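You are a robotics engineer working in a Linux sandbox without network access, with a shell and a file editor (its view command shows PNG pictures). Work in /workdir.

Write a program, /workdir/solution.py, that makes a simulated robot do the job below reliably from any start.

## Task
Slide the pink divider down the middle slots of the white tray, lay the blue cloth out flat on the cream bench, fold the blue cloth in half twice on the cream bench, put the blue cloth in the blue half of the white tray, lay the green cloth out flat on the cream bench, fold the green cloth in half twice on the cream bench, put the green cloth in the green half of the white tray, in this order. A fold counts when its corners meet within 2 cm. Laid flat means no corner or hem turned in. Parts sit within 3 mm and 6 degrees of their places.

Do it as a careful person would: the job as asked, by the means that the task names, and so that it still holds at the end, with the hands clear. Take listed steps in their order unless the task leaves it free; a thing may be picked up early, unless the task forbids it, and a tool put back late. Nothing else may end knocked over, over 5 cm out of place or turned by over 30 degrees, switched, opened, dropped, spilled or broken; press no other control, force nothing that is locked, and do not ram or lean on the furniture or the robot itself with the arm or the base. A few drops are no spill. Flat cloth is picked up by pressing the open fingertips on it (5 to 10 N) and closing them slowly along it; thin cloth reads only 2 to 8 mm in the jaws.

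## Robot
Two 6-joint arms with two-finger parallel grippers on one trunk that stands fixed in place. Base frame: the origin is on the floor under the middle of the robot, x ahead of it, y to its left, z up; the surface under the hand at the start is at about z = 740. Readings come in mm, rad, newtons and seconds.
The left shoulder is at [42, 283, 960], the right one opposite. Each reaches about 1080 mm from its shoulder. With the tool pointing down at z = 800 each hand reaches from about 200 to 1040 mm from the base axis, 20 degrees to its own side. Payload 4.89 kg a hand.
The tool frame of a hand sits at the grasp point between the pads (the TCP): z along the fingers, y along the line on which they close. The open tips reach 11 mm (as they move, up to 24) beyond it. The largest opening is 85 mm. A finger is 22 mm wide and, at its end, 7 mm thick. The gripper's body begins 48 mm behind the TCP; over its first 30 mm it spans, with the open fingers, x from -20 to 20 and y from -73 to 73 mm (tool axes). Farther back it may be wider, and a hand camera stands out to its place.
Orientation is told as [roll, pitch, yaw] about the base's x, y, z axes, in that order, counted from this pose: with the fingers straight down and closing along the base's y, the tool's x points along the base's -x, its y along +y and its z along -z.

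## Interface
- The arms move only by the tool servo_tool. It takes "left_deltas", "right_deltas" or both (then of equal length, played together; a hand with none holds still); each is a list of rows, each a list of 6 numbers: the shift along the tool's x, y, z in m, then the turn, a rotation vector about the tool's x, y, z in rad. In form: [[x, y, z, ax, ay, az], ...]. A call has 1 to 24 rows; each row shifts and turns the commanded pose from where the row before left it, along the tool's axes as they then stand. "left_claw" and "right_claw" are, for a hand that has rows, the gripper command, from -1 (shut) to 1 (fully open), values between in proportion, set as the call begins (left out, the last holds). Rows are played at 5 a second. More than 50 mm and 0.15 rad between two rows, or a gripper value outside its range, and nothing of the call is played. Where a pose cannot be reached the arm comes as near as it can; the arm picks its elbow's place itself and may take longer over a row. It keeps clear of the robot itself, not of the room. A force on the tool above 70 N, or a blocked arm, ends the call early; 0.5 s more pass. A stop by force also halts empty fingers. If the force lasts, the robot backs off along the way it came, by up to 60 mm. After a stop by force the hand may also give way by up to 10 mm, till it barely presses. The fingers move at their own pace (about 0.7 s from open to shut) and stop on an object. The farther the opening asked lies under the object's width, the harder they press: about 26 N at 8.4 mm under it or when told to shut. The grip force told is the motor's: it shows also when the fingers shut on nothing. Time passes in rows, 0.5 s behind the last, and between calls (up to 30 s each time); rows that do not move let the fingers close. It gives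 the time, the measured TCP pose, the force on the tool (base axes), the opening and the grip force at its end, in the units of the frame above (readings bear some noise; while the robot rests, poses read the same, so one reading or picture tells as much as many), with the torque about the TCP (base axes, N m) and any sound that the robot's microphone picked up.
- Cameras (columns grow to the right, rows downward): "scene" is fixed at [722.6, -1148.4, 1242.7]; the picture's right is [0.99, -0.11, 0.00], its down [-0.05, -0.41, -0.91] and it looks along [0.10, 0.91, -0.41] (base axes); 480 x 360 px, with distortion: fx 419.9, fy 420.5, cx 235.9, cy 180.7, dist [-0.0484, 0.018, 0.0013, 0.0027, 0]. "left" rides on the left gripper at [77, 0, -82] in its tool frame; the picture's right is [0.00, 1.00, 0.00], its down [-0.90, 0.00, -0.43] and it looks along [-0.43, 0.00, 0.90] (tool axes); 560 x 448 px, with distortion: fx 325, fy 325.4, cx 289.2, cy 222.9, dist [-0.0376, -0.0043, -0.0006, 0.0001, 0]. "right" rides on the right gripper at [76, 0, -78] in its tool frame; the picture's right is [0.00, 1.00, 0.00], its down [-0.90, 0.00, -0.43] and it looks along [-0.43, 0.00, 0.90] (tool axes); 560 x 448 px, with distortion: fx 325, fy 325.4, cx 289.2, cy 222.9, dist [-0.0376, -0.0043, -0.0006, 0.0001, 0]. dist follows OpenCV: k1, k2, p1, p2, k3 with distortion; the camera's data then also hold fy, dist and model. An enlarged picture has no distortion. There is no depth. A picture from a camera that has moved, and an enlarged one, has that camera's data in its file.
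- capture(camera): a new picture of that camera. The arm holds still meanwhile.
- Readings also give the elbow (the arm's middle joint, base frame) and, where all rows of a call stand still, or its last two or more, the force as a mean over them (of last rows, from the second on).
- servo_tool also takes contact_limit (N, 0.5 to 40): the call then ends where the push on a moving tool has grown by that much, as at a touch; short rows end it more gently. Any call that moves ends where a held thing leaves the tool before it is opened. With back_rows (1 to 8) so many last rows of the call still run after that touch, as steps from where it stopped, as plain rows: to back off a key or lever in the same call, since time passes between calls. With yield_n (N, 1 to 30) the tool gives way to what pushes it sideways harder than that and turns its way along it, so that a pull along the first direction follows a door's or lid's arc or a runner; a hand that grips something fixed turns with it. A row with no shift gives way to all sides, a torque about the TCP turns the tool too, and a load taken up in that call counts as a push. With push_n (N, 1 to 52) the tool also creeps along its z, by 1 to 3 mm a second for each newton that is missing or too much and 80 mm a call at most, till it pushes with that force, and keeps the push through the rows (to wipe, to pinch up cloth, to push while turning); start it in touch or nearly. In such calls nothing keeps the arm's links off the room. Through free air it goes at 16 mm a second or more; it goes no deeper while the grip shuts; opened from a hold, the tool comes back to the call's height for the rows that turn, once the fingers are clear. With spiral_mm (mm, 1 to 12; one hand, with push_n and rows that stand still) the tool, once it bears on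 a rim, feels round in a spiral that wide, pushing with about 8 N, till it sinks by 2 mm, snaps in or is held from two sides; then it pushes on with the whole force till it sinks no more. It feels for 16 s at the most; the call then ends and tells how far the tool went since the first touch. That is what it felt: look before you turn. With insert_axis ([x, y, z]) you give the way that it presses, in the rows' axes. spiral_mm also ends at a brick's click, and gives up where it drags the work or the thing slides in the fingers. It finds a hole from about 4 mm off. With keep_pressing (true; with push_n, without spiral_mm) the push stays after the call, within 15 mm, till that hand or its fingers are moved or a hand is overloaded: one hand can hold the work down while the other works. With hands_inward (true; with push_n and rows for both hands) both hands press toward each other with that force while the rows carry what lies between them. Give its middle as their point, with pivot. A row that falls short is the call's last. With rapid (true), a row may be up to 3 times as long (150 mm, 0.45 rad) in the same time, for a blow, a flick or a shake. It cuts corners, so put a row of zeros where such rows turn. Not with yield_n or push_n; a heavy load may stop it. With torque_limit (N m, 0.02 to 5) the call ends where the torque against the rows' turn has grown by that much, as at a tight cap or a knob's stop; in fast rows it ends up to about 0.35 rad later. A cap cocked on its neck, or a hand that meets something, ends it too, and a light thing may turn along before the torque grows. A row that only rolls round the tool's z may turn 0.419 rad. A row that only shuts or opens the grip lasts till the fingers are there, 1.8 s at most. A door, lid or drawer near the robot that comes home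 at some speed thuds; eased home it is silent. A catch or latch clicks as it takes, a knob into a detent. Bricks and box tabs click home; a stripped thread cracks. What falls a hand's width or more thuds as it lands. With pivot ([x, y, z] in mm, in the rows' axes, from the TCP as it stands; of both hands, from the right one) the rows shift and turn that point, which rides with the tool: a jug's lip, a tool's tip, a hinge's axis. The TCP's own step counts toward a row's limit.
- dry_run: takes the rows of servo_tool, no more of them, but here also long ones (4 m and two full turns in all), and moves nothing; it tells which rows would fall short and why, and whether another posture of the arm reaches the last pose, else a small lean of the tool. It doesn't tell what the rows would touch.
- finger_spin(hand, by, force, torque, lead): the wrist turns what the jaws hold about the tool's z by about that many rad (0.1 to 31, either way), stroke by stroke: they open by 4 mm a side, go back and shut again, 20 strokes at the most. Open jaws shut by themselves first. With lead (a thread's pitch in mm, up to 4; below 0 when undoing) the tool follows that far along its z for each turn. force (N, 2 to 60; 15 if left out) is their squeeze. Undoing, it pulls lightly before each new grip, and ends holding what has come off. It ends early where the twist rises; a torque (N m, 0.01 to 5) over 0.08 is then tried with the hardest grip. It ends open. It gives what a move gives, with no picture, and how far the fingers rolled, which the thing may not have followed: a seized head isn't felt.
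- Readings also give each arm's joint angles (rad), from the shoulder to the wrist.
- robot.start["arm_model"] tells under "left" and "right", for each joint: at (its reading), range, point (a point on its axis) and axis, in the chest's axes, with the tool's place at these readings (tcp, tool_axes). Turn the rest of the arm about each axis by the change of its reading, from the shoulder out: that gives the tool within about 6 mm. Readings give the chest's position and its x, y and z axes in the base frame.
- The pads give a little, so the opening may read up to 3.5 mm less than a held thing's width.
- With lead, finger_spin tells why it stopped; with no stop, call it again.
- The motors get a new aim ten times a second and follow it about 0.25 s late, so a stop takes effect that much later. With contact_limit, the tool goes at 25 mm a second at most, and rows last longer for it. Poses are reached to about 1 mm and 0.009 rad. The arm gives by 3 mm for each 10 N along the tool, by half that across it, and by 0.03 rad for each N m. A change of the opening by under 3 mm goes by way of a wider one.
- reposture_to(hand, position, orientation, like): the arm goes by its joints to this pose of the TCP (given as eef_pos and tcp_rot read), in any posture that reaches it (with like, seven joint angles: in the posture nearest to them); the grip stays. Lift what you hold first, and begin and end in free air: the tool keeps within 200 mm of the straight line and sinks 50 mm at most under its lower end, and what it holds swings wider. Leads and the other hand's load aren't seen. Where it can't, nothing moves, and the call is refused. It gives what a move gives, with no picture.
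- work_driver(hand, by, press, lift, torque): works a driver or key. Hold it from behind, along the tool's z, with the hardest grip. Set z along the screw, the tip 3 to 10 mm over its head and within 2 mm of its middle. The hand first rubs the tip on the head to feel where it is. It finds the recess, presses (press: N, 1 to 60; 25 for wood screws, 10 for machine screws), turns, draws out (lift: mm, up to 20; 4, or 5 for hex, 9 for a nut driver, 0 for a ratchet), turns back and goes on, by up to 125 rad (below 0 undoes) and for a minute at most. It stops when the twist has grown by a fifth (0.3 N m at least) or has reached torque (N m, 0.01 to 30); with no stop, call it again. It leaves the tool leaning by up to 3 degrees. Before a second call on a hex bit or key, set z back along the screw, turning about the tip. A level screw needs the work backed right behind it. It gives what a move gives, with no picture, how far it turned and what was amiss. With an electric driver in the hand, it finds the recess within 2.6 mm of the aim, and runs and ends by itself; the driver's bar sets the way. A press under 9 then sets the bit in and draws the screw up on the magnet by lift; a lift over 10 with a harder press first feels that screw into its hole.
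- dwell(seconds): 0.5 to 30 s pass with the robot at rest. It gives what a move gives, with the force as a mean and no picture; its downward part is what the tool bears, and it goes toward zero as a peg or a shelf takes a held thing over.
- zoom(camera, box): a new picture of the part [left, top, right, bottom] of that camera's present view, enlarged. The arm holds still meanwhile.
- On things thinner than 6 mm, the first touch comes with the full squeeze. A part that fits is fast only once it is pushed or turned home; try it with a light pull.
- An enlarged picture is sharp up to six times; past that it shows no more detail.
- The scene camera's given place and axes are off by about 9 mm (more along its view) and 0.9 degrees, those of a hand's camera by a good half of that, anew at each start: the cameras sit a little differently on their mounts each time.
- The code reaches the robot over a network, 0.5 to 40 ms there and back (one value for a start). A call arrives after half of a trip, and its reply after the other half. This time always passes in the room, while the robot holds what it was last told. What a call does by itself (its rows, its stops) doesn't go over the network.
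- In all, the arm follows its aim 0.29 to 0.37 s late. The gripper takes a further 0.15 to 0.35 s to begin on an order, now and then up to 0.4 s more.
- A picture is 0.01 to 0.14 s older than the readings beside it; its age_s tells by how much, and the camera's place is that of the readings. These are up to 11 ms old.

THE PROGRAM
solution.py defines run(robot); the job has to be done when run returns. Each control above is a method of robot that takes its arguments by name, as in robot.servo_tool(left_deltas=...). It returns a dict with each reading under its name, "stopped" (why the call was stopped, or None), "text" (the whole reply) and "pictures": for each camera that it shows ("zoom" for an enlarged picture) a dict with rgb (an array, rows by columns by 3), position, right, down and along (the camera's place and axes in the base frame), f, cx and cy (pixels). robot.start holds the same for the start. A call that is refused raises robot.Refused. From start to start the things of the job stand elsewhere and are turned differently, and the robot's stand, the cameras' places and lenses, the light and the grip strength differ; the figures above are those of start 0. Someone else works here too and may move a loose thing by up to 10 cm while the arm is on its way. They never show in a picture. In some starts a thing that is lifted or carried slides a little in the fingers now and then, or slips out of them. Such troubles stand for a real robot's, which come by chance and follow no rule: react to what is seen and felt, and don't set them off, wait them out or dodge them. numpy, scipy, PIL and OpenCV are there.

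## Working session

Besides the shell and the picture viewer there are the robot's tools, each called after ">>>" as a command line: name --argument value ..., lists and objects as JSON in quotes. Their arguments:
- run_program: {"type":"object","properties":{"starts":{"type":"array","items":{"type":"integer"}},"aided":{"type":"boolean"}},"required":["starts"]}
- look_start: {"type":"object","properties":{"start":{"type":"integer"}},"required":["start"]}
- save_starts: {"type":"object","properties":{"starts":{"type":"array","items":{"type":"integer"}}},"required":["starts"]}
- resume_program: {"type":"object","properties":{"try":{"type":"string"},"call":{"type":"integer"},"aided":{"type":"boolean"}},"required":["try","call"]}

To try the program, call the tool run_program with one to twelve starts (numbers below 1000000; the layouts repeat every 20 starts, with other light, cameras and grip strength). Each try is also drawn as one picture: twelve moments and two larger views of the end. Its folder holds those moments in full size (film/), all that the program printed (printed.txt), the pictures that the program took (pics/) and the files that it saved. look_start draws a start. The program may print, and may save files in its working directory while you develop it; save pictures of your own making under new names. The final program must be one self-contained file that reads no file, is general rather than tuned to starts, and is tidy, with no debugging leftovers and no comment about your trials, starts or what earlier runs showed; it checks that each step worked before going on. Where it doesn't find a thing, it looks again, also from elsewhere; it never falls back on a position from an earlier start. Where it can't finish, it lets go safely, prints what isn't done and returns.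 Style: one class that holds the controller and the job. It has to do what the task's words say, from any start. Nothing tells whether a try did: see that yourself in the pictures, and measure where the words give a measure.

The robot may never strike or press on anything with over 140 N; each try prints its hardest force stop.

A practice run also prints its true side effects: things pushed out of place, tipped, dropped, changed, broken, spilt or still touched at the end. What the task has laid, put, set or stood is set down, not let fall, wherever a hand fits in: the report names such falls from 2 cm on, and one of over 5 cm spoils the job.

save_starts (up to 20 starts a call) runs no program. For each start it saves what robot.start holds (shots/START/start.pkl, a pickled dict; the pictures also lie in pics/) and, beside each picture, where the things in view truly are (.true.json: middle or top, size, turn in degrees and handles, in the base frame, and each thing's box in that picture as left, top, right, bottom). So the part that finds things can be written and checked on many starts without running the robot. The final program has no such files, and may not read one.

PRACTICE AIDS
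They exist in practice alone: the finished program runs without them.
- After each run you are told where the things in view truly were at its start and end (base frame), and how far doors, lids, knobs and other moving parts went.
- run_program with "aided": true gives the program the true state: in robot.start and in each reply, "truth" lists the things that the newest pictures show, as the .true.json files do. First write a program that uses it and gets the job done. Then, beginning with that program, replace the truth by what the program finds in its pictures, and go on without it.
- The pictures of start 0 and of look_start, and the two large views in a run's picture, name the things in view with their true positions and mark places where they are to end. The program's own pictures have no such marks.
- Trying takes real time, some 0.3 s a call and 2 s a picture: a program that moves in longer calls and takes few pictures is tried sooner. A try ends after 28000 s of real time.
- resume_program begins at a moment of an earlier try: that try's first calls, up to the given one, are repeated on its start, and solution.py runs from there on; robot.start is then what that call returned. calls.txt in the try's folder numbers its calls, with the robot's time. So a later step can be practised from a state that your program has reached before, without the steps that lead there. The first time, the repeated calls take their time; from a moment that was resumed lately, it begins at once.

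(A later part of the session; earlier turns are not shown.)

```bash
cd /workdir; ls; ls dev; cat dev/mk.sh; wc -l dev/*.py | tail -40; cat dev/core.py
```

```text
__pycache__
dev
old
pics
runs
shots
solution.py
start0
view
__pycache__
base.py
brief.py
cal.py
calls.py
cloth.py
col.py
core.py
div.py
e1.py
e10.py
e11.py
e12.py
e2.py
e3.py
e4.py
e5.py
e6.py
e7.py
e8.py
e9.py
ed.py
ex.py
exp.py
f1.py
f2.py
f3.py
f4.py
f5.py
f6.py
f7.py
fake.py
flat.py
fold.py
fstat.py
harness.py
last.sh
layers.py
mk.sh
pics.py
plans.py
rec.py
replay.py
see.py
sheet.py
t1.py
t10.py
t2.py
t3.py
t4.py
t5.py
t6.py
t7.py
t8.py
t9.py
trays.py
#!/bin/bash
cd /workdir; cat dev/core.py dev/see.py $(ls dev/div.py dev/cloth.py dev/flat.py dev/fold.py 2>/dev/null) dev/harness.py dev/exp.py $1 > solution.py; python3 -m py_compile solution.py; date
     2 dev/e4.py
     6 dev/e5.py
    17 dev/e6.py
    22 dev/e7.py
    28 dev/e8.py
    17 dev/e9.py
    10 dev/ed.py
    46 dev/ex.py
     0 dev/exp.py
    10 dev/f1.py
     4 dev/f2.py
    14 dev/f3.py
     2 dev/f4.py
     7 dev/f5.py
    17 dev/f6.py
    12 dev/f7.py
    21 dev/fake.py
   103 dev/flat.py
   163 dev/fold.py
    20 dev/fstat.py
    83 dev/harness.py
    21 dev/layers.py
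     6 dev/pics.py
    24 dev/plans.py
     7 dev/rec.py
    25 dev/replay.py
   313 dev/see.py
    14 dev/sheet.py
    11 dev/t1.py
     8 dev/t10.py
    11 dev/t2.py
     8 dev/t3.py
     9 dev/t4.py
     9 dev/t5.py
     9 dev/t6.py
    26 dev/t7.py
     9 dev/t8.py
    28 dev/t9.py
    18 dev/trays.py
  2056 total
from contextlib import suppress
from itertools import chain, product

import cv2
import numpy as np
from scipy.ndimage import gaussian_filter1d, map_coordinates, minimum_filter1d
from scipy.optimize import least_squares
from scipy.spatial.transform import Rotation

HANDS = ("left", "right")
SIDE = {"left": 1.0, "right": -1.0}
OTHER = {"left": "right", "right": "left"}
UP = np.array([0.0, 0.0, 1.0])
FINGERS_DOWN = np.diag([-1.0, 1.0, -1.0])
TIP = 24.0
OPEN = 85.0
ARM_BASE = np.array([60.0, 420.0, 960.0])
UPPER_ARM, FOREARM, WRIST_ASIDE, WRIST_LINK, WRIST_TO_TIP = 425.0, 392.0, 127.0, 100.0, 266.0
HAND_BALLS = np.array([[0, 10, -12, 14], [0, -10, -12, 14], [0, 18, -40, 21], [0, -18, -40, 21], [0, 40, -65, 22],
                       [0, -40, -65, 22], [0, 50, -88, 22], [0, -50, -88, 22], [0, 0, -85, 30], [0, 0, -130, 42],
                       [0, 0, -170, 42], [0, 0, -210, 45], [0, 0, -250, 48], [0, 0, -290, 48], [80, 0, -116, 25],
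                       [-29, 0, -118, 24]], float)
CAMERA = np.array([77.0, 0.0, -104.0])
MAP_ORIGIN, MAP_SHAPE = np.array([250.0, -750.0]), (900, 1500)
TRAY_HALF, TRAY_FLOOR, TRAY_WALL = np.array([190.0, 94.0]), 3.5, 32.5
DIVIDER_HALF = np.array([89.0, 4.0, 25.0])
BOX = np.array([[x, y, z] for x in (-1, 1) for y in (-1, 1) for z in (-1, 1)], float)
COLOURS = ("blue", "green")
STEPS = ["slide the divider into its slots"] + [step.format(colour) for colour in COLOURS for step in
                                                ("lay the {} cloth out flat", "fold the {} cloth twice", "put the {} cloth in the tray")]
HEM = 272.0
CLOTH_IN_JAWS, DIVIDER_IN_JAWS = 0.6, 3.0
PINCH_FORCE, PINCH_GAP = 7.0, 44.0
SCOOP_TILT, FOLD_LEAN, CARRY_LEAN, STOW_LEAN, SPLAY = 42.0, 34.0, 40.0, 27.0, 6.0
FOLD_OVERHANG, STOW_OVERHANG = 22.0, 25.0
SLIDE_FORCE, SLIDE_SPEED = 7.0, 100.0


def unit(v):
    return np.asarray(v, float) / max(np.linalg.norm(v), 1e-9)


def spin(axis, degrees):
    return Rotation.from_rotvec(unit(axis) * np.radians(degrees)).as_matrix()


def heading(v):
    return np.degrees(np.arctan2(v[1], v[0]))


def way(degrees):
    return np.array([np.cos(np.radians(degrees)), np.sin(np.radians(degrees)), 0.0])


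def wrap(degrees, period=360.0, about=0.0):
    return about + (degrees - about + period / 2) % period - period / 2


def attitude(yaw=0.0, pitch=0.0, roll=0.0):
    return Rotation.from_euler("xyz", [roll, pitch, yaw], degrees=True).as_matrix() @ FINGERS_DOWN


def leaned(axes, toward, degrees):
    return spin(np.cross(UP, toward), degrees) @ axes


def shortening(opening):
    """How far the fingertips draw back as the jaws open."""
    return 57 - np.sqrt(57 ** 2 - max(opening / 2 - 6, 0) ** 2)


def touching(axes, opening):
    """How high the point between the shut fingertips is when the fingers, this far open, touch the ground."""
    return np.abs(axes[2]) @ [11, opening / 2 + 6, -shortening(opening)]


def fit_line(points):
    """A point on the line through these points, its direction from the first to the last, and their scatter."""
    middle = points.mean(0)
    _, spread, axes = np.linalg.svd(points - middle, full_matrices=False)
    return middle, axes[0] * np.sign(axes[0] @ (points[-1] - points[0]) + 1e-9), spread[1] / np.sqrt(len(points))


def crossing(first, second):
    normal = np.cross(UP, second[1])
    return first[0] + first[1] * ((second[0] - first[0]) @ normal) / (first[1] @ normal + 1e-9)


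def rectangle(centre, degrees, half):
    return centre[:2] + np.array([[1, 1], [-1, 1], [-1, -1], [1, -1]]) * half @ spin(UP, degrees)[:2, :2].T


def area(ring):
    return cv2.contourArea(ring[:, :2].astype(np.float32))


def paint(chart, ring, value):
    cv2.fillPoly(chart, [np.round(ring[:, :2] - MAP_ORIGIN)[:, ::-1].astype(np.int32)], value)


def footprint(*rings):
    chart = np.zeros(MAP_SHAPE, np.uint8)
    for ring in rings:
        paint(chart, ring, 1)
    return chart


def depths(chart, metric=cv2.DIST_L2):
    return cv2.distanceTransform(chart.astype(np.uint8), metric, 5)


def read(chart, points):
    return chart[tuple(np.clip(points[..., :2] - MAP_ORIGIN, 0, np.array(MAP_SHAPE) - 1).astype(int).T)]


def facing(corners, outward):
    """The two corners of the side that faces this way and the two behind them, each pair left first as seen from outside."""
    first = np.argmax(np.cross(np.array([unit(side) for side in corners - np.roll(corners, 1, 0)]), UP) @ outward)
    return corners[[first - 1, first]], corners[[first - 2, first - 3]]


def colour_mask(rgb, colour):
    r, g, b = np.moveaxis(np.log(cv2.GaussianBlur(rgb.astype(np.float32), (0, 0), 0.7) + 4), 2, 0)
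    if colour == "blue":
        return (b - r > 0.4) & (b - g > 0.12)
    if colour == "green":
        return (g - r > 0.22) & (g - b > 0.2)
    return (r - g > 0.5) & (b - g > -0.1)


class Job:
    def __init__(self, robot):
        self.robot = robot
        self.state = robot.start
        self.mount = {hand: np.zeros(6) for hand in HANDS}
        self.bench = 740.0
        self.tray = self.edge = self.inward = None
        self.held = {}
        self.done = set()
        self.top = np.zeros(MAP_SHAPE, np.uint8)
        self.things = {}
        self.dice = np.random.default_rng(0)

    def axes(self, hand):
        return Rotation.from_euler("xyz", self.state[hand + "_tcp_rot"]).as_matrix() @ FINGERS_DOWN

    def tip(self, hand):
        return np.array(self.state[hand + "_eef_pos"]) + TIP * self.axes(hand)[:, 2]

    def opening(self, hand):
        return self.state[hand + "_gripper_width"]

    def at(self, point, height=0.0):
        return np.array([point[0], point[1], self.bench + height])

    def cells(self, chart):
        """The points of the bench that this map marks."""
        return np.pad(np.argwhere(chart), ((0, 0), (0, 1))) + self.at(MAP_ORIGIN)

    def pose(self, hand):
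        return self.tip(hand), self.axes(hand)

    def arm(self, hand, pose):
        """Reach to spare (mm), roll of the last joint (degrees) and balls that cover the arm at this pose."""
        tip, axes = pose
        base = ARM_BASE * [1, SIDE[hand], 1]
        wrist = tip - WRIST_TO_TIP * axes[:, 2]
        radius = max(np.linalg.norm((wrist - base)[:2]), WRIST_ASIDE)
        ahead = way(heading(wrist - base) + SIDE[hand] * np.degrees(np.arcsin(WRIST_ASIDE / radius)))
        across = np.cross(UP, ahead)
        link = unit(np.cross(axes[:, 2], across))
        knee = wrist - WRIST_LINK * link
        end = knee + SIDE[hand] * WRIST_ASIDE * across
        span = np.linalg.norm(end - base)
        along = (end - base) / span
        foot = (UPPER_ARM ** 2 - FOREARM ** 2 + span ** 2) / (2 * span)
        elbow = base + foot * along + np.sqrt(max(UPPER_ARM ** 2 - foot ** 2, 0)) * np.cross(along, across)
        centres = np.vstack([np.linspace(wrist, knee - 20 * link, 4), np.linspace(knee, end, 4)[1:], np.linspace(end, elbow, 8)[1:]])
        balls = np.vstack([np.c_[tip + HAND_BALLS[:, :3] @ axes.T, HAND_BALLS[:, 3]], np.c_[centres, np.full(len(centres), 49.0)]])
        roll = np.degrees(np.arctan2(-link @ axes[:, 1], -link @ axes[:, 0]))
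        return min(UPPER_ARM + FOREARM - span, radius - 250, wrist[0] - 270), roll, balls

    def clearance(self, poses):
        a, b = (self.arm(h, poses.get(h) or self.pose(h))[2] for h in HANDS)
        return (np.linalg.norm(a[:, None, :3] - b[:, :3], axis=2) - a[:, None, 3] - b[:, 3]).min()

    def reaches(self, hand, pose, spare=10.0):
        margin, roll, _ = self.arm(hand, pose)
        return margin > spare and abs(roll) < 165

    def servo(self, rows, jaws=None, **options):
        for hand, width in (jaws or {}).items():
            options[hand + "_claw"] = float(np.clip(2 * width / OPEN - 1, -1, 1))
        self.state = self.robot.servo_tool(**{h + "_deltas": r for h, r in rows.items()}, **options)
        return not self.state["stopped"]

    def tracks(self, paths, speed=235.0, ease=False, start=None):
        """The poses, row by row, that take the hands through these paths together."""
        poses = {}
        count = max(len(path) for path in paths.values())
        for hand, path in paths.items():
            poses[hand] = [start[hand] if start else self.pose(hand)]
            for point, axes in path + [(None, None)] * (count - len(path)):
                before = poses[hand][-1]
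                poses[hand].append((before[0] if point is None else np.array(point, float), before[1] if axes is None else axes))
        lengths = np.full(count, 1e-6)
        for path in poses.values():
            for i, ((p, a), (q, b)) in enumerate(zip(path, path[1:])):
                shift = max(np.linalg.norm(q - p), np.linalg.norm(q - p - TIP * (b - a)[:, 2]))
                lengths[i] = max(lengths[i], 5 * shift / speed, Rotation.from_matrix(a.T @ b).magnitude() / 0.145)
        ends = np.r_[0, np.cumsum(lengths)]
        ramp = [0.25, 0.55, 0.85] if ease else []
        steps = np.array(ramp + [1.0] * int(np.ceil(max(ends[-1] - 2 * sum(ramp), 0))) + ramp[::-1])
        marks = np.interp(np.r_[0, np.cumsum(steps)] / steps.sum() * ends[-1], ends, np.arange(count + 1))
        tracks = {hand: [] for hand in poses}
        for hand, path in poses.items():
            for mark in marks:
                i = min(int(mark), count - 1)
                (p, a), (q, b) = path[i], path[i + 1]
                axes = a @ Rotation.from_rotvec(Rotation.from_matrix(a.T @ b).as_rotvec() * (mark - i)).as_matrix()
                tracks[hand].append((p + (q - p) * (mark - i), axes))
        return tracks

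    def fault(self, tracks):
        steps = [dict(zip(tracks, poses)) for poses in zip(*tracks.values())]
        gaps = [self.clearance(poses) for poses in steps]
        if min(gaps) < min(4.0, gaps[0] - 2):
            return "the hands would meet"
        for hand, track in tracks.items():
            margins, rolls = np.array([self.arm(hand, pose)[:2] for pose in track]).T
            if margins.min() < min(2.0, margins[0] - 2) or np.abs(np.unwrap(rolls, period=360)).max() > max(172, abs(rolls[0]) + 1):
                return f"the {hand} hand cannot reach"
        return None

    def playable(self, stages):
        """Whether the hands can pass through these stages, each of which gives a pose for every hand that moves."""
        if not all(self.clearance(stage) > 6 and all(self.reaches(*item) for item in stage.items()) for stage in stages):
            return False
        return not self.fault(self.tracks({hand: [stage[hand] for stage in stages] for hand in stages[0]}, start=stages[0]))

    def play(self, stages, **options):
        return self.move({hand: [stage[hand] for stage in stages] for hand in stages[0]}, **options)

    def rise(self, hands, height, **options):
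        return self.move({hand: (self.tip(hand) + height * UP, None) for hand in hands}, **options)

    def move(self, paths, speed=235.0, ease=False, rest=0, jaws=None, **options):
        paths = {h: p if isinstance(p, list) else [p] for h, p in paths.items()}
        for hand in jaws or {}:
            paths.setdefault(hand, [(None, None)])
        tracks = self.tracks(paths, speed, ease)
        fault = self.fault(tracks)
        if fault:
            raise RuntimeError(fault)
        rows = {hand: [np.r_[a.T @ (q - p - TIP * (b - a)[:, 2]) / 1000, Rotation.from_matrix(a.T @ b).as_rotvec()].tolist()
                       for (p, a), (q, b) in zip(track, track[1:])] + [[0.0] * 6] * rest for hand, track in tracks.items()}
        for first in range(0, len(next(iter(rows.values()))), 24):
            if not self.servo({h: r[first:first + 24] for h, r in rows.items()}, jaws, **options):
                return False
            if "out of reach" in self.state["text"]:
                raise RuntimeError("a hand fell short of its aim")
        return True

    def routes(self, goals):
        """Paths to these poses that stay above the things on the bench and within the roll of the wrists."""
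        paths = {}
        for hand, (point, axes) in goals.items():
            start, before = self.pose(hand)
            first, last = (np.r_[p[:2], max(p[2], self.bench + 75)] for p in (start, point))
            middle = before @ Rotation.from_rotvec(Rotation.from_matrix(before.T @ axes).as_rotvec() / 2).as_matrix()
            rolls = [self.arm(hand, pose)[1] for pose in ((first, before), ((first + last) / 2, middle), (last, axes))]
            if abs(wrap(rolls[1] - (rolls[0] + rolls[2]) / 2)) > 90:
                middle = middle @ spin(UP, 180)
            paths[hand] = [(first, before), ((first + last) / 2, middle), (last, axes), (point, axes)]
        return paths

    def parked(self, hand):
        return self.at([400, 430 * SIDE[hand]], 230), attitude()

    def travel(self, goals, **options):
        """Go to these poses; a free hand that is in the way steps aside first."""
        for hand in set(HANDS) - set(goals) - set(self.held):
            if self.fault(self.tracks(self.routes(goals))) or self.clearance(goals) < 60:
                self.move(self.routes({hand: self.parked(hand)}))
        return self.move(self.routes(goals), **options)

    def set_jaws(self, jaws, rest=4, **options):
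        return self.servo({h: [[0.0] * 6] * rest for h in jaws}, jaws, **options)

    def alone(self, goals, **options):
        """Go to these poses while any other hand steps aside."""
        return self.travel({hand: self.parked(hand) for hand in HANDS} | goals, **options)

    def let_go(self, hands, width=40, back=0):
        """Open the jaws, draw the fingers back this far, and lift them clear."""
        self.set_jaws({hand: max(width, self.opening(hand) + 16) for hand in hands}, rest=1)
        self.held = {hand: thing for hand, thing in self.held.items() if hand not in hands}
        self.move({hand: [(self.tip(hand) - back * self.axes(hand)[:, 2] + height * UP, None) for height in (0, 45)] for hand in hands}, speed=100)
```

```bash
cd /workdir; cat dev/see.py dev/div.py
```

```text
    def look(self, hand):
        pic = self.robot.capture(camera=hand)["pictures"][hand]
        other = OTHER[hand]
        return dict(pic, hand=hand, opening=self.opening(hand), balls=self.arm(other, self.pose(other))[2])

    def vantage(self, hand, point, distance, yaw, lean):
        """A pose whose camera sees the point clear of the fingers, leaning toward the arm's base as far as needed."""
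        hinge = np.cross(UP, ARM_BASE * [1, SIDE[hand], 1] - point)
        for tilt in np.arange(lean, 60, 5):
            axes = spin(hinge, tilt) @ attitude(yaw, 10)
            pose = point + distance * spin(hinge, tilt) @ UP - axes @ CAMERA, axes
            if self.reaches(hand, pose, 25):
                return pose
        raise RuntimeError(f"the {hand} camera cannot be brought there")

    def watch(self, hand, point, distance=420, yaw=0.0, lean=0.0, height=0.0):
        goals = {h: self.parked(h) for h in HANDS if h not in self.held}
        goals[hand] = self.vantage(hand, self.at(point, height), distance, yaw, lean)
        if self.fault(self.tracks(self.routes(goals))):
            goals = {hand: goals[hand]}
        self.travel(goals, rest=2, jaws={} if hand in self.held else {hand: OPEN})
        return self.look(hand)

    def camera(self, pic, mount=None):
        mount = self.mount[pic["hand"]] if mount is None else mount
        axes = np.stack([pic["right"], pic["down"], pic["along"]], 1)
        return pic["position"] + axes @ mount[:3], axes @ Rotation.from_rotvec(mount[3:]).as_matrix()

    def project(self, pic, points, mount=None):
        place, axes = self.camera(pic, mount)
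        q = (points - place) @ axes
        x, y = np.moveaxis(np.clip(q[..., :2] / np.maximum(q[..., 2:], 1e-3), -1.4, 1.4), -1, 0)
        k1, k2, p1, p2, k3 = pic["dist"]
        r = x * x + y * y
        s = 1 + r * (k1 + r * (k2 + r * k3))
        u = x * s + 2 * p1 * x * y + p2 * (r + 2 * x * x)
        v = y * s + p1 * (r + 2 * y * y) + 2 * p2 * x * y
        return np.stack([pic["f"] * u + pic["cx"], pic["fy"] * v + pic["cy"]], -1)

    def uncovered(self, pic, pixels):
        u, v = pixels.T
        rows, columns = pic["rgb"].shape[:2]
        fingers = (v > pic["cy"] + 15 + pic["opening"] / 4) & (np.abs(u - pic["cx"]) > 1.45 * pic["opening"] - 22)
        return (u > 4) & (u < columns - 5) & (v > 4) & (v < rows - 5) & ~fingers

    def in_sight(self, pic, points):
        """Which points are within the picture and hidden neither by its own fingers nor by the other arm."""
        place = self.camera(pic)[0]
        rays = (points - place) / np.linalg.norm(points - place, axis=1, keepdims=True)
        balls = pic["balls"][:, :3] - place
        misses = (balls ** 2).sum(1) - np.maximum(rays @ balls.T, 0) ** 2 > (pic["balls"][:, 3] + 4) ** 2
        return self.uncovered(pic, self.project(pic, points)) & misses.all(1)

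    def plan_view(self, pic, height=1.0, step=1):
        """The picture as a map of the plane this high above the bench, rows along x and columns along y."""
        x, y = np.mgrid[:MAP_SHAPE[0]:step, :MAP_SHAPE[1]:step]
        uv = self.project(pic, np.stack([x, y, 0 * x], -1) + self.at(MAP_ORIGIN, height)).astype(np.float32)
        return cv2.remap(pic["rgb"], uv[..., 0], uv[..., 1], cv2.INTER_LINEAR)

    def blobs(self, mask, step=1, least=500):
        contours = cv2.findContours(mask.astype(np.uint8), cv2.RETR_EXTERNAL, cv2.CHAIN_APPROX_NONE)[0]
        rings = [(c[:, 0, ::-1] * step + MAP_ORIGIN).astype(np.float32) for c in contours]
        return sorted((r for r in rings if cv2.contourArea(r) > least), key=cv2.contourArea, reverse=True)

    def search(self, near=None, hands=HANDS):
        """Pictures from one place after another, beginning where the thing was last seen."""
        spots = [(630, -260, 0), (630, 220, 0), (700, -30, 60), (800, -450, 40), (800, 400, -40), (520, -250, 0), (520, 250, 0)]
        for x, y, yaw in ([] if near is None else [(*near[:2], 0)]) + spots:
            try:
                yield self.watch(max(hands, key=lambda h: SIDE[h] * y), (x, y), 470, yaw)
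            except RuntimeError:
                continue

    def spot_tray(self, pic):
        """Rough tray (x, y, z, heading, patch offset, patch half sizes) from its blue and green floor patches."""
        view = self.plan_view(pic, TRAY_FLOOR, 2)
        patches = {}
        for colour in ("blue", "green"):
            boxes = [(cv2.minAreaRect(r), cv2.contourArea(r)) for r in self.blobs(colour_mask(view, colour), 2, 14000)]
            patches[colour] = [box for box, size in boxes if size > 0.88 * np.prod(box[1]) and max(box[1]) < 185]
        for blue in patches["blue"]:
            for green in patches["green"]:
                between = np.subtract(green[0], blue[0])
                if 165 < np.linalg.norm(between) < 220:
                    return np.r_[blue[0] + between / 2, self.bench + TRAY_FLOOR, wrap(green[2], 90, heading(between)), 97, 80, 80]
        return None

    def patch_rims(self, tray):
        """Points along the rims of both floor patches, with their outward normals."""
        offset, a, b = tray[4:]
        run = np.linspace(-0.9, 0.9, 15)
        rims = [(c + s * a, k * b, s, 0) for c in (-offset, offset) for s in (-1, 1) for k in run]
        rims += [(c + k * a, s * b, 0, s) for c in (-offset, offset) for s in (-1, 1) for k in run]
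        axes = spin(UP, tray[3])[:, :2]
        return np.array(rims)[:, :2] @ axes.T + tray[:3], np.array(rims)[:, 2:] @ axes.T

    def patch_edges(self, pic, tray, span):
        """Where the picture shows the rims within so many pixels: places, normals and which of them count."""
        points, outward = self.patch_rims(tray)
        uv = self.project(pic, points)
        normals = (self.project(pic, points + np.cross(UP, outward)) - uv)[:, ::-1] * [1, -1]
        normals *= np.sign((normals * (self.project(pic, points + outward) - uv)).sum(1, keepdims=True))
        normals /= np.linalg.norm(normals, axis=1, keepdims=True) + 1e-9
        sight = self.camera(pic)[0] - points
        floor, rim = ((points + sight * h / sight[:, 2:] - tray[:3]) @ spin(UP, tray[3]) for h in (0, TRAY_WALL + 2))
        good = (np.abs(rim[:, :2]) < TRAY_HALF - 7).all(1) & self.in_sight(pic, points)
        if self.tray is not None:
            good &= (1.6 * rim[:, 0] - 0.6 * floor[:, 0]) * np.sign(floor[:, 0]) > 8
        steps = np.arange(-span, span + 0.01, 0.25)
        probes = uv[:, None] + steps[:, None] * normals[:, None]
        rgb = cv2.GaussianBlur(pic["rgb"].astype(np.float32), (0, 0), 1.0)
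        pale = rgb[..., 0] if span < 3 else 150 * rgb[..., 0] / (rgb.max(2) + 5)
        slope = 4 * np.gradient(map_coordinates(pale, [probes[..., 1], probes[..., 0]], order=3, mode="nearest"), axis=1)
        best = np.clip(slope.argmax(1), 1, len(steps) - 2)
        before, peak, after = (slope[np.arange(len(best)), best + k] for k in (-1, 0, 1))
        shift = 0.5 * (before - after) / (before - 2 * peak + after - 1e-9)
        return uv + (steps[best] + shift / 4)[:, None] * normals, normals, good & (peak > 5) & (np.abs(shift) < 1)

    def fit_tray(self, pics, tray, calibrate=False):
        """Fit the tray to the pictures, and with calibrate also the camera mounts. Tells whether it fits well."""
        free = np.arange(19) if calibrate else np.array([0, 1, 3])
        scale = np.r_[np.ones(7), np.tile([5, 5, 5, 0.01, 0.01, 0.01], 2)]
        state = np.r_[tray, self.mount["left"], self.mount["right"]]

        def errors(values):
            state[free] = values
            points = self.patch_rims(state[:7])[0]
            self.mount = {"left": state[7:13].copy(), "right": state[13:].copy()}
            misses = [((self.project(pic, points) - uv) * normals).sum(1)[good] for pic, (uv, normals, good) in zip(pics, edges)]
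            return np.concatenate(misses + [0.3 * state[7:] / scale[7:]])

        for span in (24, 10, 4, 2):
            edges = [self.patch_edges(pic, state[:7], span) for pic in pics]
            left = errors(least_squares(errors, state[free], loss="soft_l1", f_scale=0.3, x_scale=scale[free]).x)[:-12]
        self.dbg = len(left), np.percentile(np.abs(left), 75)
        if len(left) < 25 or np.percentile(np.abs(left), 75) > (0.4 if calibrate else 1.0):
            return False
        self.tray = state[:7].copy()
        return True

    def calibrate(self):
        """Find the tray and learn from it how the hand cameras sit and how high the bench is."""
        for pic in self.search():
            tray = self.spot_tray(pic)
            if tray is None:
                continue
            near = "left" if tray[1] > 0 else "right"
            along = wrap(tray[3] + 90, 180, -60 * SIDE[near])
            views = [(OTHER[near], 400, 80 * SIDE[near], 25), (OTHER[near], 300, 0, 30), (OTHER[near], 330, 130 * SIDE[near], 30),
                     (near, 330, 70 * SIDE[near], 25), (near, 230, 0, -15), (near, 270, along, 0)]
            pics = [pic]
            for hand, *view in views:
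                try:
                    pics.append(self.watch(hand, tray, *view))
                except RuntimeError:
                    continue
            if self.fit_tray(pics, tray, calibrate=True):
                self.bench = self.tray[2] - TRAY_FLOOR
                return
            self.mount = {hand: np.zeros(6) for hand in HANDS}
        raise RuntimeError("the tray was not found")

    def find_tray(self, hand):
        """Bring the tray's place up to date, also if it has been moved."""
        close = (self.watch(hand, self.tray, distance, wrap(self.tray[3] + 90, 180, -60 * SIDE[hand])) for distance in (300, 470))
        for pic in chain(close, self.search(hands=[hand])):
            tray = self.spot_tray(pic)
            guesses = [self.tray] if tray is None else [np.r_[tray[:4], self.tray[4:]], self.tray]
            if any(self.fit_tray([pic], guess) for guess in guesses):
                return
        raise RuntimeError("the tray was lost from sight")

    def tray_hand(self):
        return "left" if self.tray[1] > 0 else "right"

    def tray_ring(self, margin=0.0):
        return rectangle(self.tray, self.tray[3], TRAY_HALF + margin)

    def compartment(self, colour):
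        return self.at(self.tray[:3] + (1 if colour == "green" else -1) * self.tray[4] * way(self.tray[3]), TRAY_FLOOR)

    def square(self, colour, half):
        return footprint(rectangle(self.compartment(colour), self.tray[3], half))

    def tray_walls(self):
        return footprint(self.tray_ring()) > self.square("blue", 88) + self.square("green", 88)

    def find_edge(self, pics):
        """A point on the bench's front edge and the way inward: the step from floor to bench on which the pictures agree."""
        reds = [np.log(cv2.GaussianBlur(pic["rgb"][..., 0].astype(np.float32), (0, 0), 1.0) + 4) for pic in pics]
        offsets, runs = np.arange(280, 700, 2.0), np.arange(-500, 500, 10)
        lines = []
        for turn in np.arange(-20, 20.1, 0.5):
            points = (self.at([0, 0]) + offsets[:, None, None] * way(turn) + runs[:, None] * way(turn + 90)).reshape(-1, 3)
            votes = np.zeros(len(points))
            for pic, red in zip(pics, reds):
                a, b, c, d = (map_coordinates(red, self.project(pic, points + side * way(turn)).T[::-1], order=1) for side in (-10, -3, 3, 10))
                votes += np.clip(np.minimum(c - b, d - a), -0.1, 0.3) * self.in_sight(pic, points)
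            votes = votes.reshape(len(offsets), -1).sum(1) * (offsets < (self.tray_ring() @ way(turn)[:2]).min() - 5)
            lines.append((votes.max(), offsets[votes.argmax()], turn))
        _, offset, turn = max(lines)
        return self.at(offset * way(turn)), way(turn)

    def obstacles(self, name):
        return footprint(self.tray_ring(), *(ring for other, ring in self.things.items() if other != name))

    def work_spot(self, name, half_depth=165, half_width=165):
        """The middle of a free patch of the bench, as nearly of this size as can be, that both hands can work on."""
        x, y = np.indices(MAP_SHAPE) + MAP_ORIGIN[:, None, None]
        remote = np.hypot(x - 590, 0.6 * y)
        room = minimum_filter1d(depths(self.top > self.obstacles(name), cv2.DIST_C), 2 * (half_width - half_depth) + 1, axis=1)
        merit = np.minimum(room, half_depth) - 0.03 * remote - np.maximum(remote - 70, 0)
        return self.cells(merit == merit.max())[0]

    def survey(self):
        """Map the cloths, the bench's front edge and as much of its top as the things on it show to be there."""
        pics = [self.watch(hand, spot, 470) for hand, spot in (("right", (620, -130)), ("right", (540, -130)), ("left", (540, 200)), ("left", (730, 220)))]
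        for pic, colour in product(pics, COLOURS):
            with suppress(RuntimeError):
                ring = self.outline(pic, colour)
                self.things[colour] = max(ring, self.things.get(colour, ring), key=area)
        self.edge, self.inward = self.find_edge(pics)
        along = np.cross(UP, self.inward)
        runs = np.concatenate([ring[:, :2] @ along[:2] for ring in (self.tray_ring(), *self.things.values())])
        ends = self.edge + np.outer([runs.min() - 30, runs.max() + 30], along)
        paint(self.top, np.vstack([ends, ends[::-1] + 500 * self.inward]), 1)

    def outline(self, pic, colour):
        """The cloth's outline on the bench, anticlockwise, a point for each millimetre."""
        mask = colour_mask(self.plan_view(pic), colour).astype(np.uint8)
        paint(mask, self.tray_ring(), 0)
        rings = self.blobs(cv2.morphologyEx(mask, cv2.MORPH_CLOSE, np.ones((3, 3))), least=2500)
        if not rings:
            raise RuntimeError(f"the {colour} cloth is not in sight")
        ring = gaussian_filter1d(rings[0].astype(float), 1.0, axis=0, mode="wrap")
        ring = np.vstack([ring, ring[:1]])[::int(np.sign(cv2.contourArea(rings[0], True)))]
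        run = np.r_[0, np.cumsum(np.linalg.norm(np.diff(ring, axis=0), axis=1))]
        marks = np.arange(0, run[-1], 1.0)
        return np.c_[np.interp(marks, run, ring[:, 0]), np.interp(marks, run, ring[:, 1]), np.full(len(marks), self.bench)]

    def shade(self, pic, points):
        """The logarithm of the brightness with which the picture shows these points."""
        u, v = self.project(pic, np.array(points)).T
        return np.log(map_coordinates(cv2.GaussianBlur(pic["rgb"].sum(2, np.float32), (0, 0), 0.8), [v, u], order=1, mode="nearest") + 10)

    def hem_direction(self, pic, ring):
        """The way a hem runs from the point of the outline that is most square, sharp, smooth and flush with the bench."""
        back, ahead = np.roll(ring, 12, 0) - ring, np.roll(ring, -12, 0) - ring
        angles = (heading(back.T) - heading(ahead.T)) % 360
        seen = self.in_sight(pic, ring)
        found = [(np.inf, -self.inward)]
        for i in np.flatnonzero((angles == minimum_filter1d(angles, 31, mode="wrap")) & (angles < 165)):
< truncated lines 253-281 >
...or k, mark in enumerate(marks)])
        rim = np.vstack([np.linspace(corners[k - 1], corners[k], 150) for k in range(4)])
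        distances = np.linalg.norm(ring[:, None] - rim, axis=2)
        return corners, max(distances.min(0).max(), distances.min(1).max())

    def find_cloth(self, colour):
        """A picture of the whole cloth and its outline in it."""
        near = self.things[colour].mean(0) if colour in self.things else None
        for pic in self.search(near):
            with suppress(RuntimeError):
                ring = self.outline(pic, colour)
                if not self.in_sight(pic, ring).all() or np.linalg.norm(ring.mean(0)[:2] - pic["position"][:2]) > 70:
                    pic = next(self.search((ring.min(0) + ring.max(0)) / 2))
                    ring = self.outline(pic, colour)
                self.things[colour] = ring
                return pic, ring
        raise RuntimeError(f"the {colour} cloth was not found")

    def coloured(self, hand, colour, ring):
        """The share of what the hand's camera sees within this outline that has this colour."""
        pic = self.look(hand)
        points = self.cells(depths(footprint(ring) & self.top) > 12)[::31]
        u, v = self.project(pic, points[self.in_sight(pic, points)]).astype(int).T
        self.log("coloured", len(u), round(colour_mask(pic["rgb"], colour)[v, u].mean(), 3))
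        return (colour_mask(pic["rgb"], colour)[v, u].sum() + 1) / (len(u) + 1)

    def unmoved(self, colour, hand):
        """Whether the cloth still lies where it was last seen. In doubt it is looked at from above, and the hands come back."""
        ring, poses = self.things[colour], {h: self.pose(h) for h in HANDS}
        if self.coloured(hand, colour, ring) > 0.95:
            return True
        return np.linalg.norm(self.find_cloth(colour)[1].mean(0) - ring.mean(0)) < 12 and self.travel(poses)

    def pink_extremes(self, pic):
        """Directions in the picture, and how far the pink region reaches in each where nothing cuts it off."""
        mask = colour_mask(cv2.resize(pic["rgb"], None, fx=2, fy=2, interpolation=cv2.INTER_CUBIC), "pink").astype(np.uint8)
        contours = cv2.findContours(cv2.morphologyEx(mask, cv2.MORPH_OPEN, np.ones((3, 3))), cv2.RETR_EXTERNAL, cv2.CHAIN_APPROX_NONE)[0]
        areas = [cv2.contourArea(c) for c in contours]
        if max(areas, default=0) < 500:
            return np.zeros((0, 2)), np.zeros(0)
        points = np.vstack([c[:, 0] for c, size in zip(contours, areas) if size > 0.1 * max(areas)]) / 2 - 0.25
        directions = np.array([way(a)[:2] for a in range(0, 360, 5)])
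        outermost = points[(points @ directions.T).argmax(0)]
        free = self.uncovered(pic, outermost)
        return directions[free], (outermost * directions).sum(1)[free]

    def fit_divider(self, pics, centre, axes, slack):
        """Fit the divider's pose to its silhouettes; slack is the leeway along (mm) and about (degrees) its own axes."""
        extremes = [self.pink_extremes(pic) for pic in pics]

        def pose(values):
            change = values[:6] * slack
            return centre + axes @ change[:3], axes @ Rotation.from_rotvec(np.radians(change[3:])).as_matrix()

        def errors(values):
            middle, turn = pose(values)
            corners = middle + BOX * DIVIDER_HALF @ turn.T
            misses = [(self.project(pic, corners) @ directions.T).max(0) - reach - values[6] for pic, (directions, reach) in zip(pics, extremes)]
            return np.concatenate(misses + [2 * values])

        values = least_squares(errors, np.zeros(7), loss="soft_l1").x
        values = least_squares(errors, values, loss="cauchy", f_scale=0.8).x
        left = np.abs(errors(values)[:-7])
        return *pose(values), np.median(left) if len(left) > 20 else np.inf

    def find_divider(self, near=None):
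        for pic in self.search(near):
            rings = self.blobs(colour_mask(self.plan_view(pic, 25, 2), "pink"), 2)
            if not rings:
                continue
            middle, size, turn = cv2.minAreaRect(rings[0])
            turn += 90 * (size[1] > size[0])
            hand = "left" if middle[1] > 100 else "right"
            across = wrap(turn + 90, 180, -20 * SIDE[hand])
            pics = [self.watch(hand, middle, 290, across, 35), self.watch(hand, middle, 270, across)]
            standing = self.fit_divider(pics, self.at(middle, 28.5), spin(UP, turn), [30, 30, 3, 1, 1, 15])
            lying = self.fit_divider(pics, self.at(middle, 4), spin(UP, turn) @ spin([1, 0, 0], 90), [30, 30, 10, 15, 5, 15])
            centre, axes, misfit = lying if lying[2] < 0.7 * standing[2] else standing
            self.log("divider", centre, heading(axes[:, 0]), axes[2] * 57.3, standing[2], lying[2])
            if misfit < 1.5:
                return centre, axes @ spin([1, 0, 0], 180 * (axes[2, 1] + axes[2, 2] < 0))
        raise RuntimeError("the divider was not found")

    def slot(self):
        return self.tray[:3] + DIVIDER_HALF[2] * UP, spin(UP, self.tray[3] + 90)

    def divider_grip(self, centre, axes):
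        """The most upright grip on the top edge that reaches both the standing divider and the slots."""
        seat, seat_axes = self.slot()
        choices = []
        for hand, flip, turn, pitch, lean in product(HANDS, (0, 180), (0, 180), (0, 15, -15, 28, -28, 40, -40), (0, 3, -3, 6, -6)):
            tilt = spin(axes[:, 0], lean) @ axes
            grip = centre - 17 * axes[:, 2] + 20 * tilt[:, 2], tilt @ attitude(flip, pitch)
            goal = seat + 50 * UP, seat_axes @ spin(UP, turn) @ attitude(flip, pitch)
            if all(self.reaches(hand, pose) for pose in (grip, (grip[0] + 45 * UP, grip[1]), goal)):
                rolls = sum(abs(self.arm(hand, pose)[1] + 40 * SIDE[hand]) for pose in (grip, goal))
                choices.append((abs(pitch) + 10 * abs(lean) + rolls / 20, hand, grip, tilt, turn))
        if not choices:
            raise RuntimeError("the divider is out of reach")
        return min(choices, key=lambda choice: choice[0])[1:]

    def take_divider(self, centre, axes):
        """Grip and lift the divider. Gives the hand, the divider's pose in it, and its turn in the slots."""
        hand, (point, tool), leaning, turn = self.divider_grip(centre, axes)
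        self.travel({hand: (point + 45 * UP, tool)}, jaws={hand: 50}, rest=2)
        moved = self.fit_divider([self.look(hand)], centre, axes, [4, 4, 0.1, 0.1, 0.1, 2])
        self.log("moved", moved[0] - centre, moved[2])
        if np.linalg.norm(moved[0] - centre) > 5 or moved[2] > 4:
            return None
        if not self.move({hand: (point, tool)}, contact_limit=8):
            self.move({hand: (point + 45 * UP, tool)})
            return None
        self.set_jaws({hand: 0}, rest=1)
        tip, tool = self.pose(hand)
        length, thickness = unit(tool.T @ leaning[:, 0] * [1, 0, 1]), np.round(tool.T @ leaning[:, 1])
        self.held[hand] = "divider"
        self.move({hand: (tip + 45 * UP, None)}, speed=80)
        return hand, (tool.T @ (centre - tip) * [1, 0, 1], np.c_[length, thickness, np.cross(length, thickness)]), turn

    def placing(self, hold, centre, axes):
        """The hand's pose that brings the held divider to this pose."""
        tool = axes @ hold[1].T
        return centre - tool @ hold[0], tool

    def check_hold(self, hand, hold, turn):
        """Show the divider to the other camera. Gives its pose in the hand, or None if it is gone."""
        spot = self.at([600, 170 * SIDE[hand]], 130)
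        sight = heading(spot - ARM_BASE * [1, -SIDE[hand], 1])
        shown = self.placing(hold, spot, spin(UP, wrap(sight + 90, 180, self.tray[3] + 90 + turn)))
        if self.opening(hand) < DIVIDER_IN_JAWS or not self.travel({hand: shown}, ease=True):
            return None
        pic = self.watch(OTHER[hand], spot, 290, sight, 58, 130)
        tip, tool = self.pose(hand)
        centre, axes, misfit = self.fit_divider([pic], tip + tool @ hold[0], tool @ hold[1], [10, 0.3, 10, 0.1, 10, 0.3])
        seen = tool.T @ (centre - tip), tool.T @ axes
        self.log("in hand", seen[0] - hold[0], Rotation.from_matrix(hold[1].T @ seen[1]).as_rotvec() * 57.3, misfit)
        slipped = np.linalg.norm(seen[0] - hold[0]) > 2.2 or Rotation.from_matrix(hold[1].T @ seen[1]).magnitude() > 0.016
        return seen if slipped and misfit < 1.5 else hold

    def slide_in(self, hand, hold, turn, aside):
        """One lower corner into its slot and against the wall, then the other, then down. Tells whether it went in."""
        def pose(height, along=0.0, tilt=0.0):
            seat, axes = self.slot()
            axes = axes @ spin(UP, turn)
            corner = DIVIDER_HALF * [1, 0, -1]
            tilted = axes @ spin([0, 1, 0], tilt)
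            return self.placing(hold, seat + axes @ (corner + [along, aside, height]) - tilted @ corner, tilted)

        if not self.travel({hand: pose(TRAY_WALL + 30, -2, 5)}, ease=True, rest=2):
            return False
        if not self.fit_tray([self.look(hand)], self.tray):
            self.find_tray(hand)
            return False
        steps = [[pose(TRAY_WALL + 20, -2, 5), pose(TRAY_WALL + 5, -2, 5)], [pose(TRAY_WALL - 9, -2, 5)], [pose(TRAY_WALL - 9, 2, 5), pose(TRAY_WALL - 9, 2)]]
        if all(self.move({hand: path}, contact_limit=8) for path in steps):
            if self.move({hand: [pose(20, 1), pose(7, 1)]}, contact_limit=8):
                self.move({hand: pose(-1, 1)}, speed=10, contact_limit=4)
            self.note("in", [hand])
            return True
        self.note("*stalled", [hand])
        self.rise([hand], 45, speed=50, rest=2)
        if self.fit_tray([self.look(hand)], self.tray):
            return False
        self.rise([hand], -45, contact_limit=8)
        return True

    def stand_divider(self, hand, hold):
        """Stand the held divider on a free patch of the bench and let it go."""
        spot = self.work_spot("divider", 110, 110)
        poses = [self.placing(hold, spot + DIVIDER_HALF[2] * UP, spin(UP, turn)) for turn in (0, 180)]
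        point, tool = min(poses, key=lambda pose: abs(self.arm(hand, pose)[1]))
        if self.travel({hand: (point + 35 * UP, tool)}, ease=True):
            self.move({hand: (point - 20 * UP, tool)}, speed=15, contact_limit=4)
        self.let_go([hand])

    def lift_lying_divider(self, centre, axes):
        """Grip the lying divider across its width, near one end. Gives the hand, or None if it has not caught it."""
        choices = []
        for hand, flip, offset in product(HANDS, (1, -1), (50, -50)):
            tool = np.c_[flip * axes[:, 0], flip * axes[:, 2], -axes[:, 1]]
            grip = centre + tool @ [-offset, 0, 6], tool
            if all(self.reaches(hand, (grip[0] - back * tool[:, 2], tool)) for back in (0, 40)):
                room = read(depths(self.tray_walls() == 0), grip[0] + np.outer([-33, 33], tool[:, 1])).min()
                choices.append((min(room, 30) + offset / 10 - abs(self.arm(hand, grip)[1]) / 40, hand, grip, offset))
        if not choices:
            raise RuntimeError("the divider lies out of reach")
        _, hand, (point, tool), offset = max(choices, key=lambda choice: choice[0])
        self.alone({hand: (point - 40 * tool[:, 2], tool)}, jaws={hand: 64})
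        self.move({hand: (point, tool)}, contact_limit=5)
        self.set_jaws({hand: 0}, rest=1)
        self.log("*across", self.opening(hand))
        if abs(self.opening(hand) - 2 * DIVIDER_HALF[2]) < 5 and self.rise([hand], 70, speed=60):
            self.held[hand] = "divider"
            return hand, offset
        self.let_go([hand], 66, 20)
        return None

    def raise_divider(self, centre, axes):
        """Pick the lying divider up, pass its long edge to the other hand, and stand it on the bench."""
        lifted = self.lift_lying_divider(centre, axes)
        if lifted is None:
            return
        giver, offset = lifted
        taker, spot = OTHER[giver], self.work_spot("divider", 110, 110) + 110 * UP
        given, tool = (leaned(attitude(), way(90 * SIDE[hand]), 45) for hand in (giver, taker))
        point = spot + tool @ [offset / 5, 0, -3]
        if self.travel({giver: (spot + given @ [-offset, 0, 6], given), taker: (point - 70 * tool[:, 2], tool)}, jaws={taker: 36}, speed=150, ease=True):
            self.move({taker: (point - 30 * tool[:, 2], tool)})
            self.move({taker: (point, tool)}, contact_limit=6)
            self.set_jaws({taker: 0}, rest=1)
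            self.held[taker] = "divider"
        self.log("*passed", self.opening(taker))
        self.let_go([giver], 66, 90)
        if taker in self.held:
            self.stand_divider(taker, (tool.T @ (spot - point), FINGERS_DOWN))

    def in_slots(self, centre, axes):
        seat, seat_axes = self.slot()
        miss = (centre + DIVIDER_HALF[2] * (axes[:, 2] - UP) - seat) @ seat_axes
        self.log("miss", miss)
        return (np.abs(miss) < [9, 3.5, 26]).all() and abs(wrap(heading(axes[:, 0]) - heading(seat_axes[:, 0]), 180)) < 2

    def press_home(self):
        """Push the divider down its slots with the fingertips, and feel how high it stands."""
        hand, (seat, axes) = self.tray_hand(), self.slot()
        tool = attitude(wrap(self.tray[3], 180))
        for run, force in ((0, 8), (60, 15), (-60, 15), (0, 25)):
            top = seat + axes @ [run, 0, DIVIDER_HALF[2]]
            self.travel({hand: (top + 30 * UP, tool)}, jaws={hand: 6})
            self.move({hand: (top - 6 * UP, tool)}, speed=12, contact_limit=force)
            height = self.tip(hand)[2] - top[2]
            self.log(f"*home {height:.1f}")
            self.rise([hand], 30)
            if run == 0 and abs(height) < 3:
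                return
        raise RuntimeError("the divider sticks in its slots")

    def bring_divider(self, hand, hold, turn):
        """Carry the divider to its slots, checking on the way that it has not slid in the fingers."""
        for aside in (0, 0, 1.5, -1.5, 3, -3):
            hold = self.check_hold(hand, hold, turn)
            if hold is None or self.slide_in(hand, hold, turn, aside):
                self.let_go([hand])
                return
        self.stand_divider(hand, hold)

    def insert_divider(self):
        near = None
        for _ in range(30):
            near, axes = self.find_divider(near)
            self.things.setdefault("stand", rectangle(near, heading(axes[:, 0]), DIVIDER_HALF[::2]))
            if self.in_slots(near, axes):
                self.press_home()
                return
            if axes[2, 2] < 0.95:
                self.raise_divider(near, axes)
                near = self.work_spot("divider", 110, 110)
            elif taken := self.take_divider(near, axes):
                self.bring_divider(*taken)
                near = self.tip(taken[0])
                self.find_tray(self.tray_hand())
        raise RuntimeError("the divider would not go into its slots")
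```

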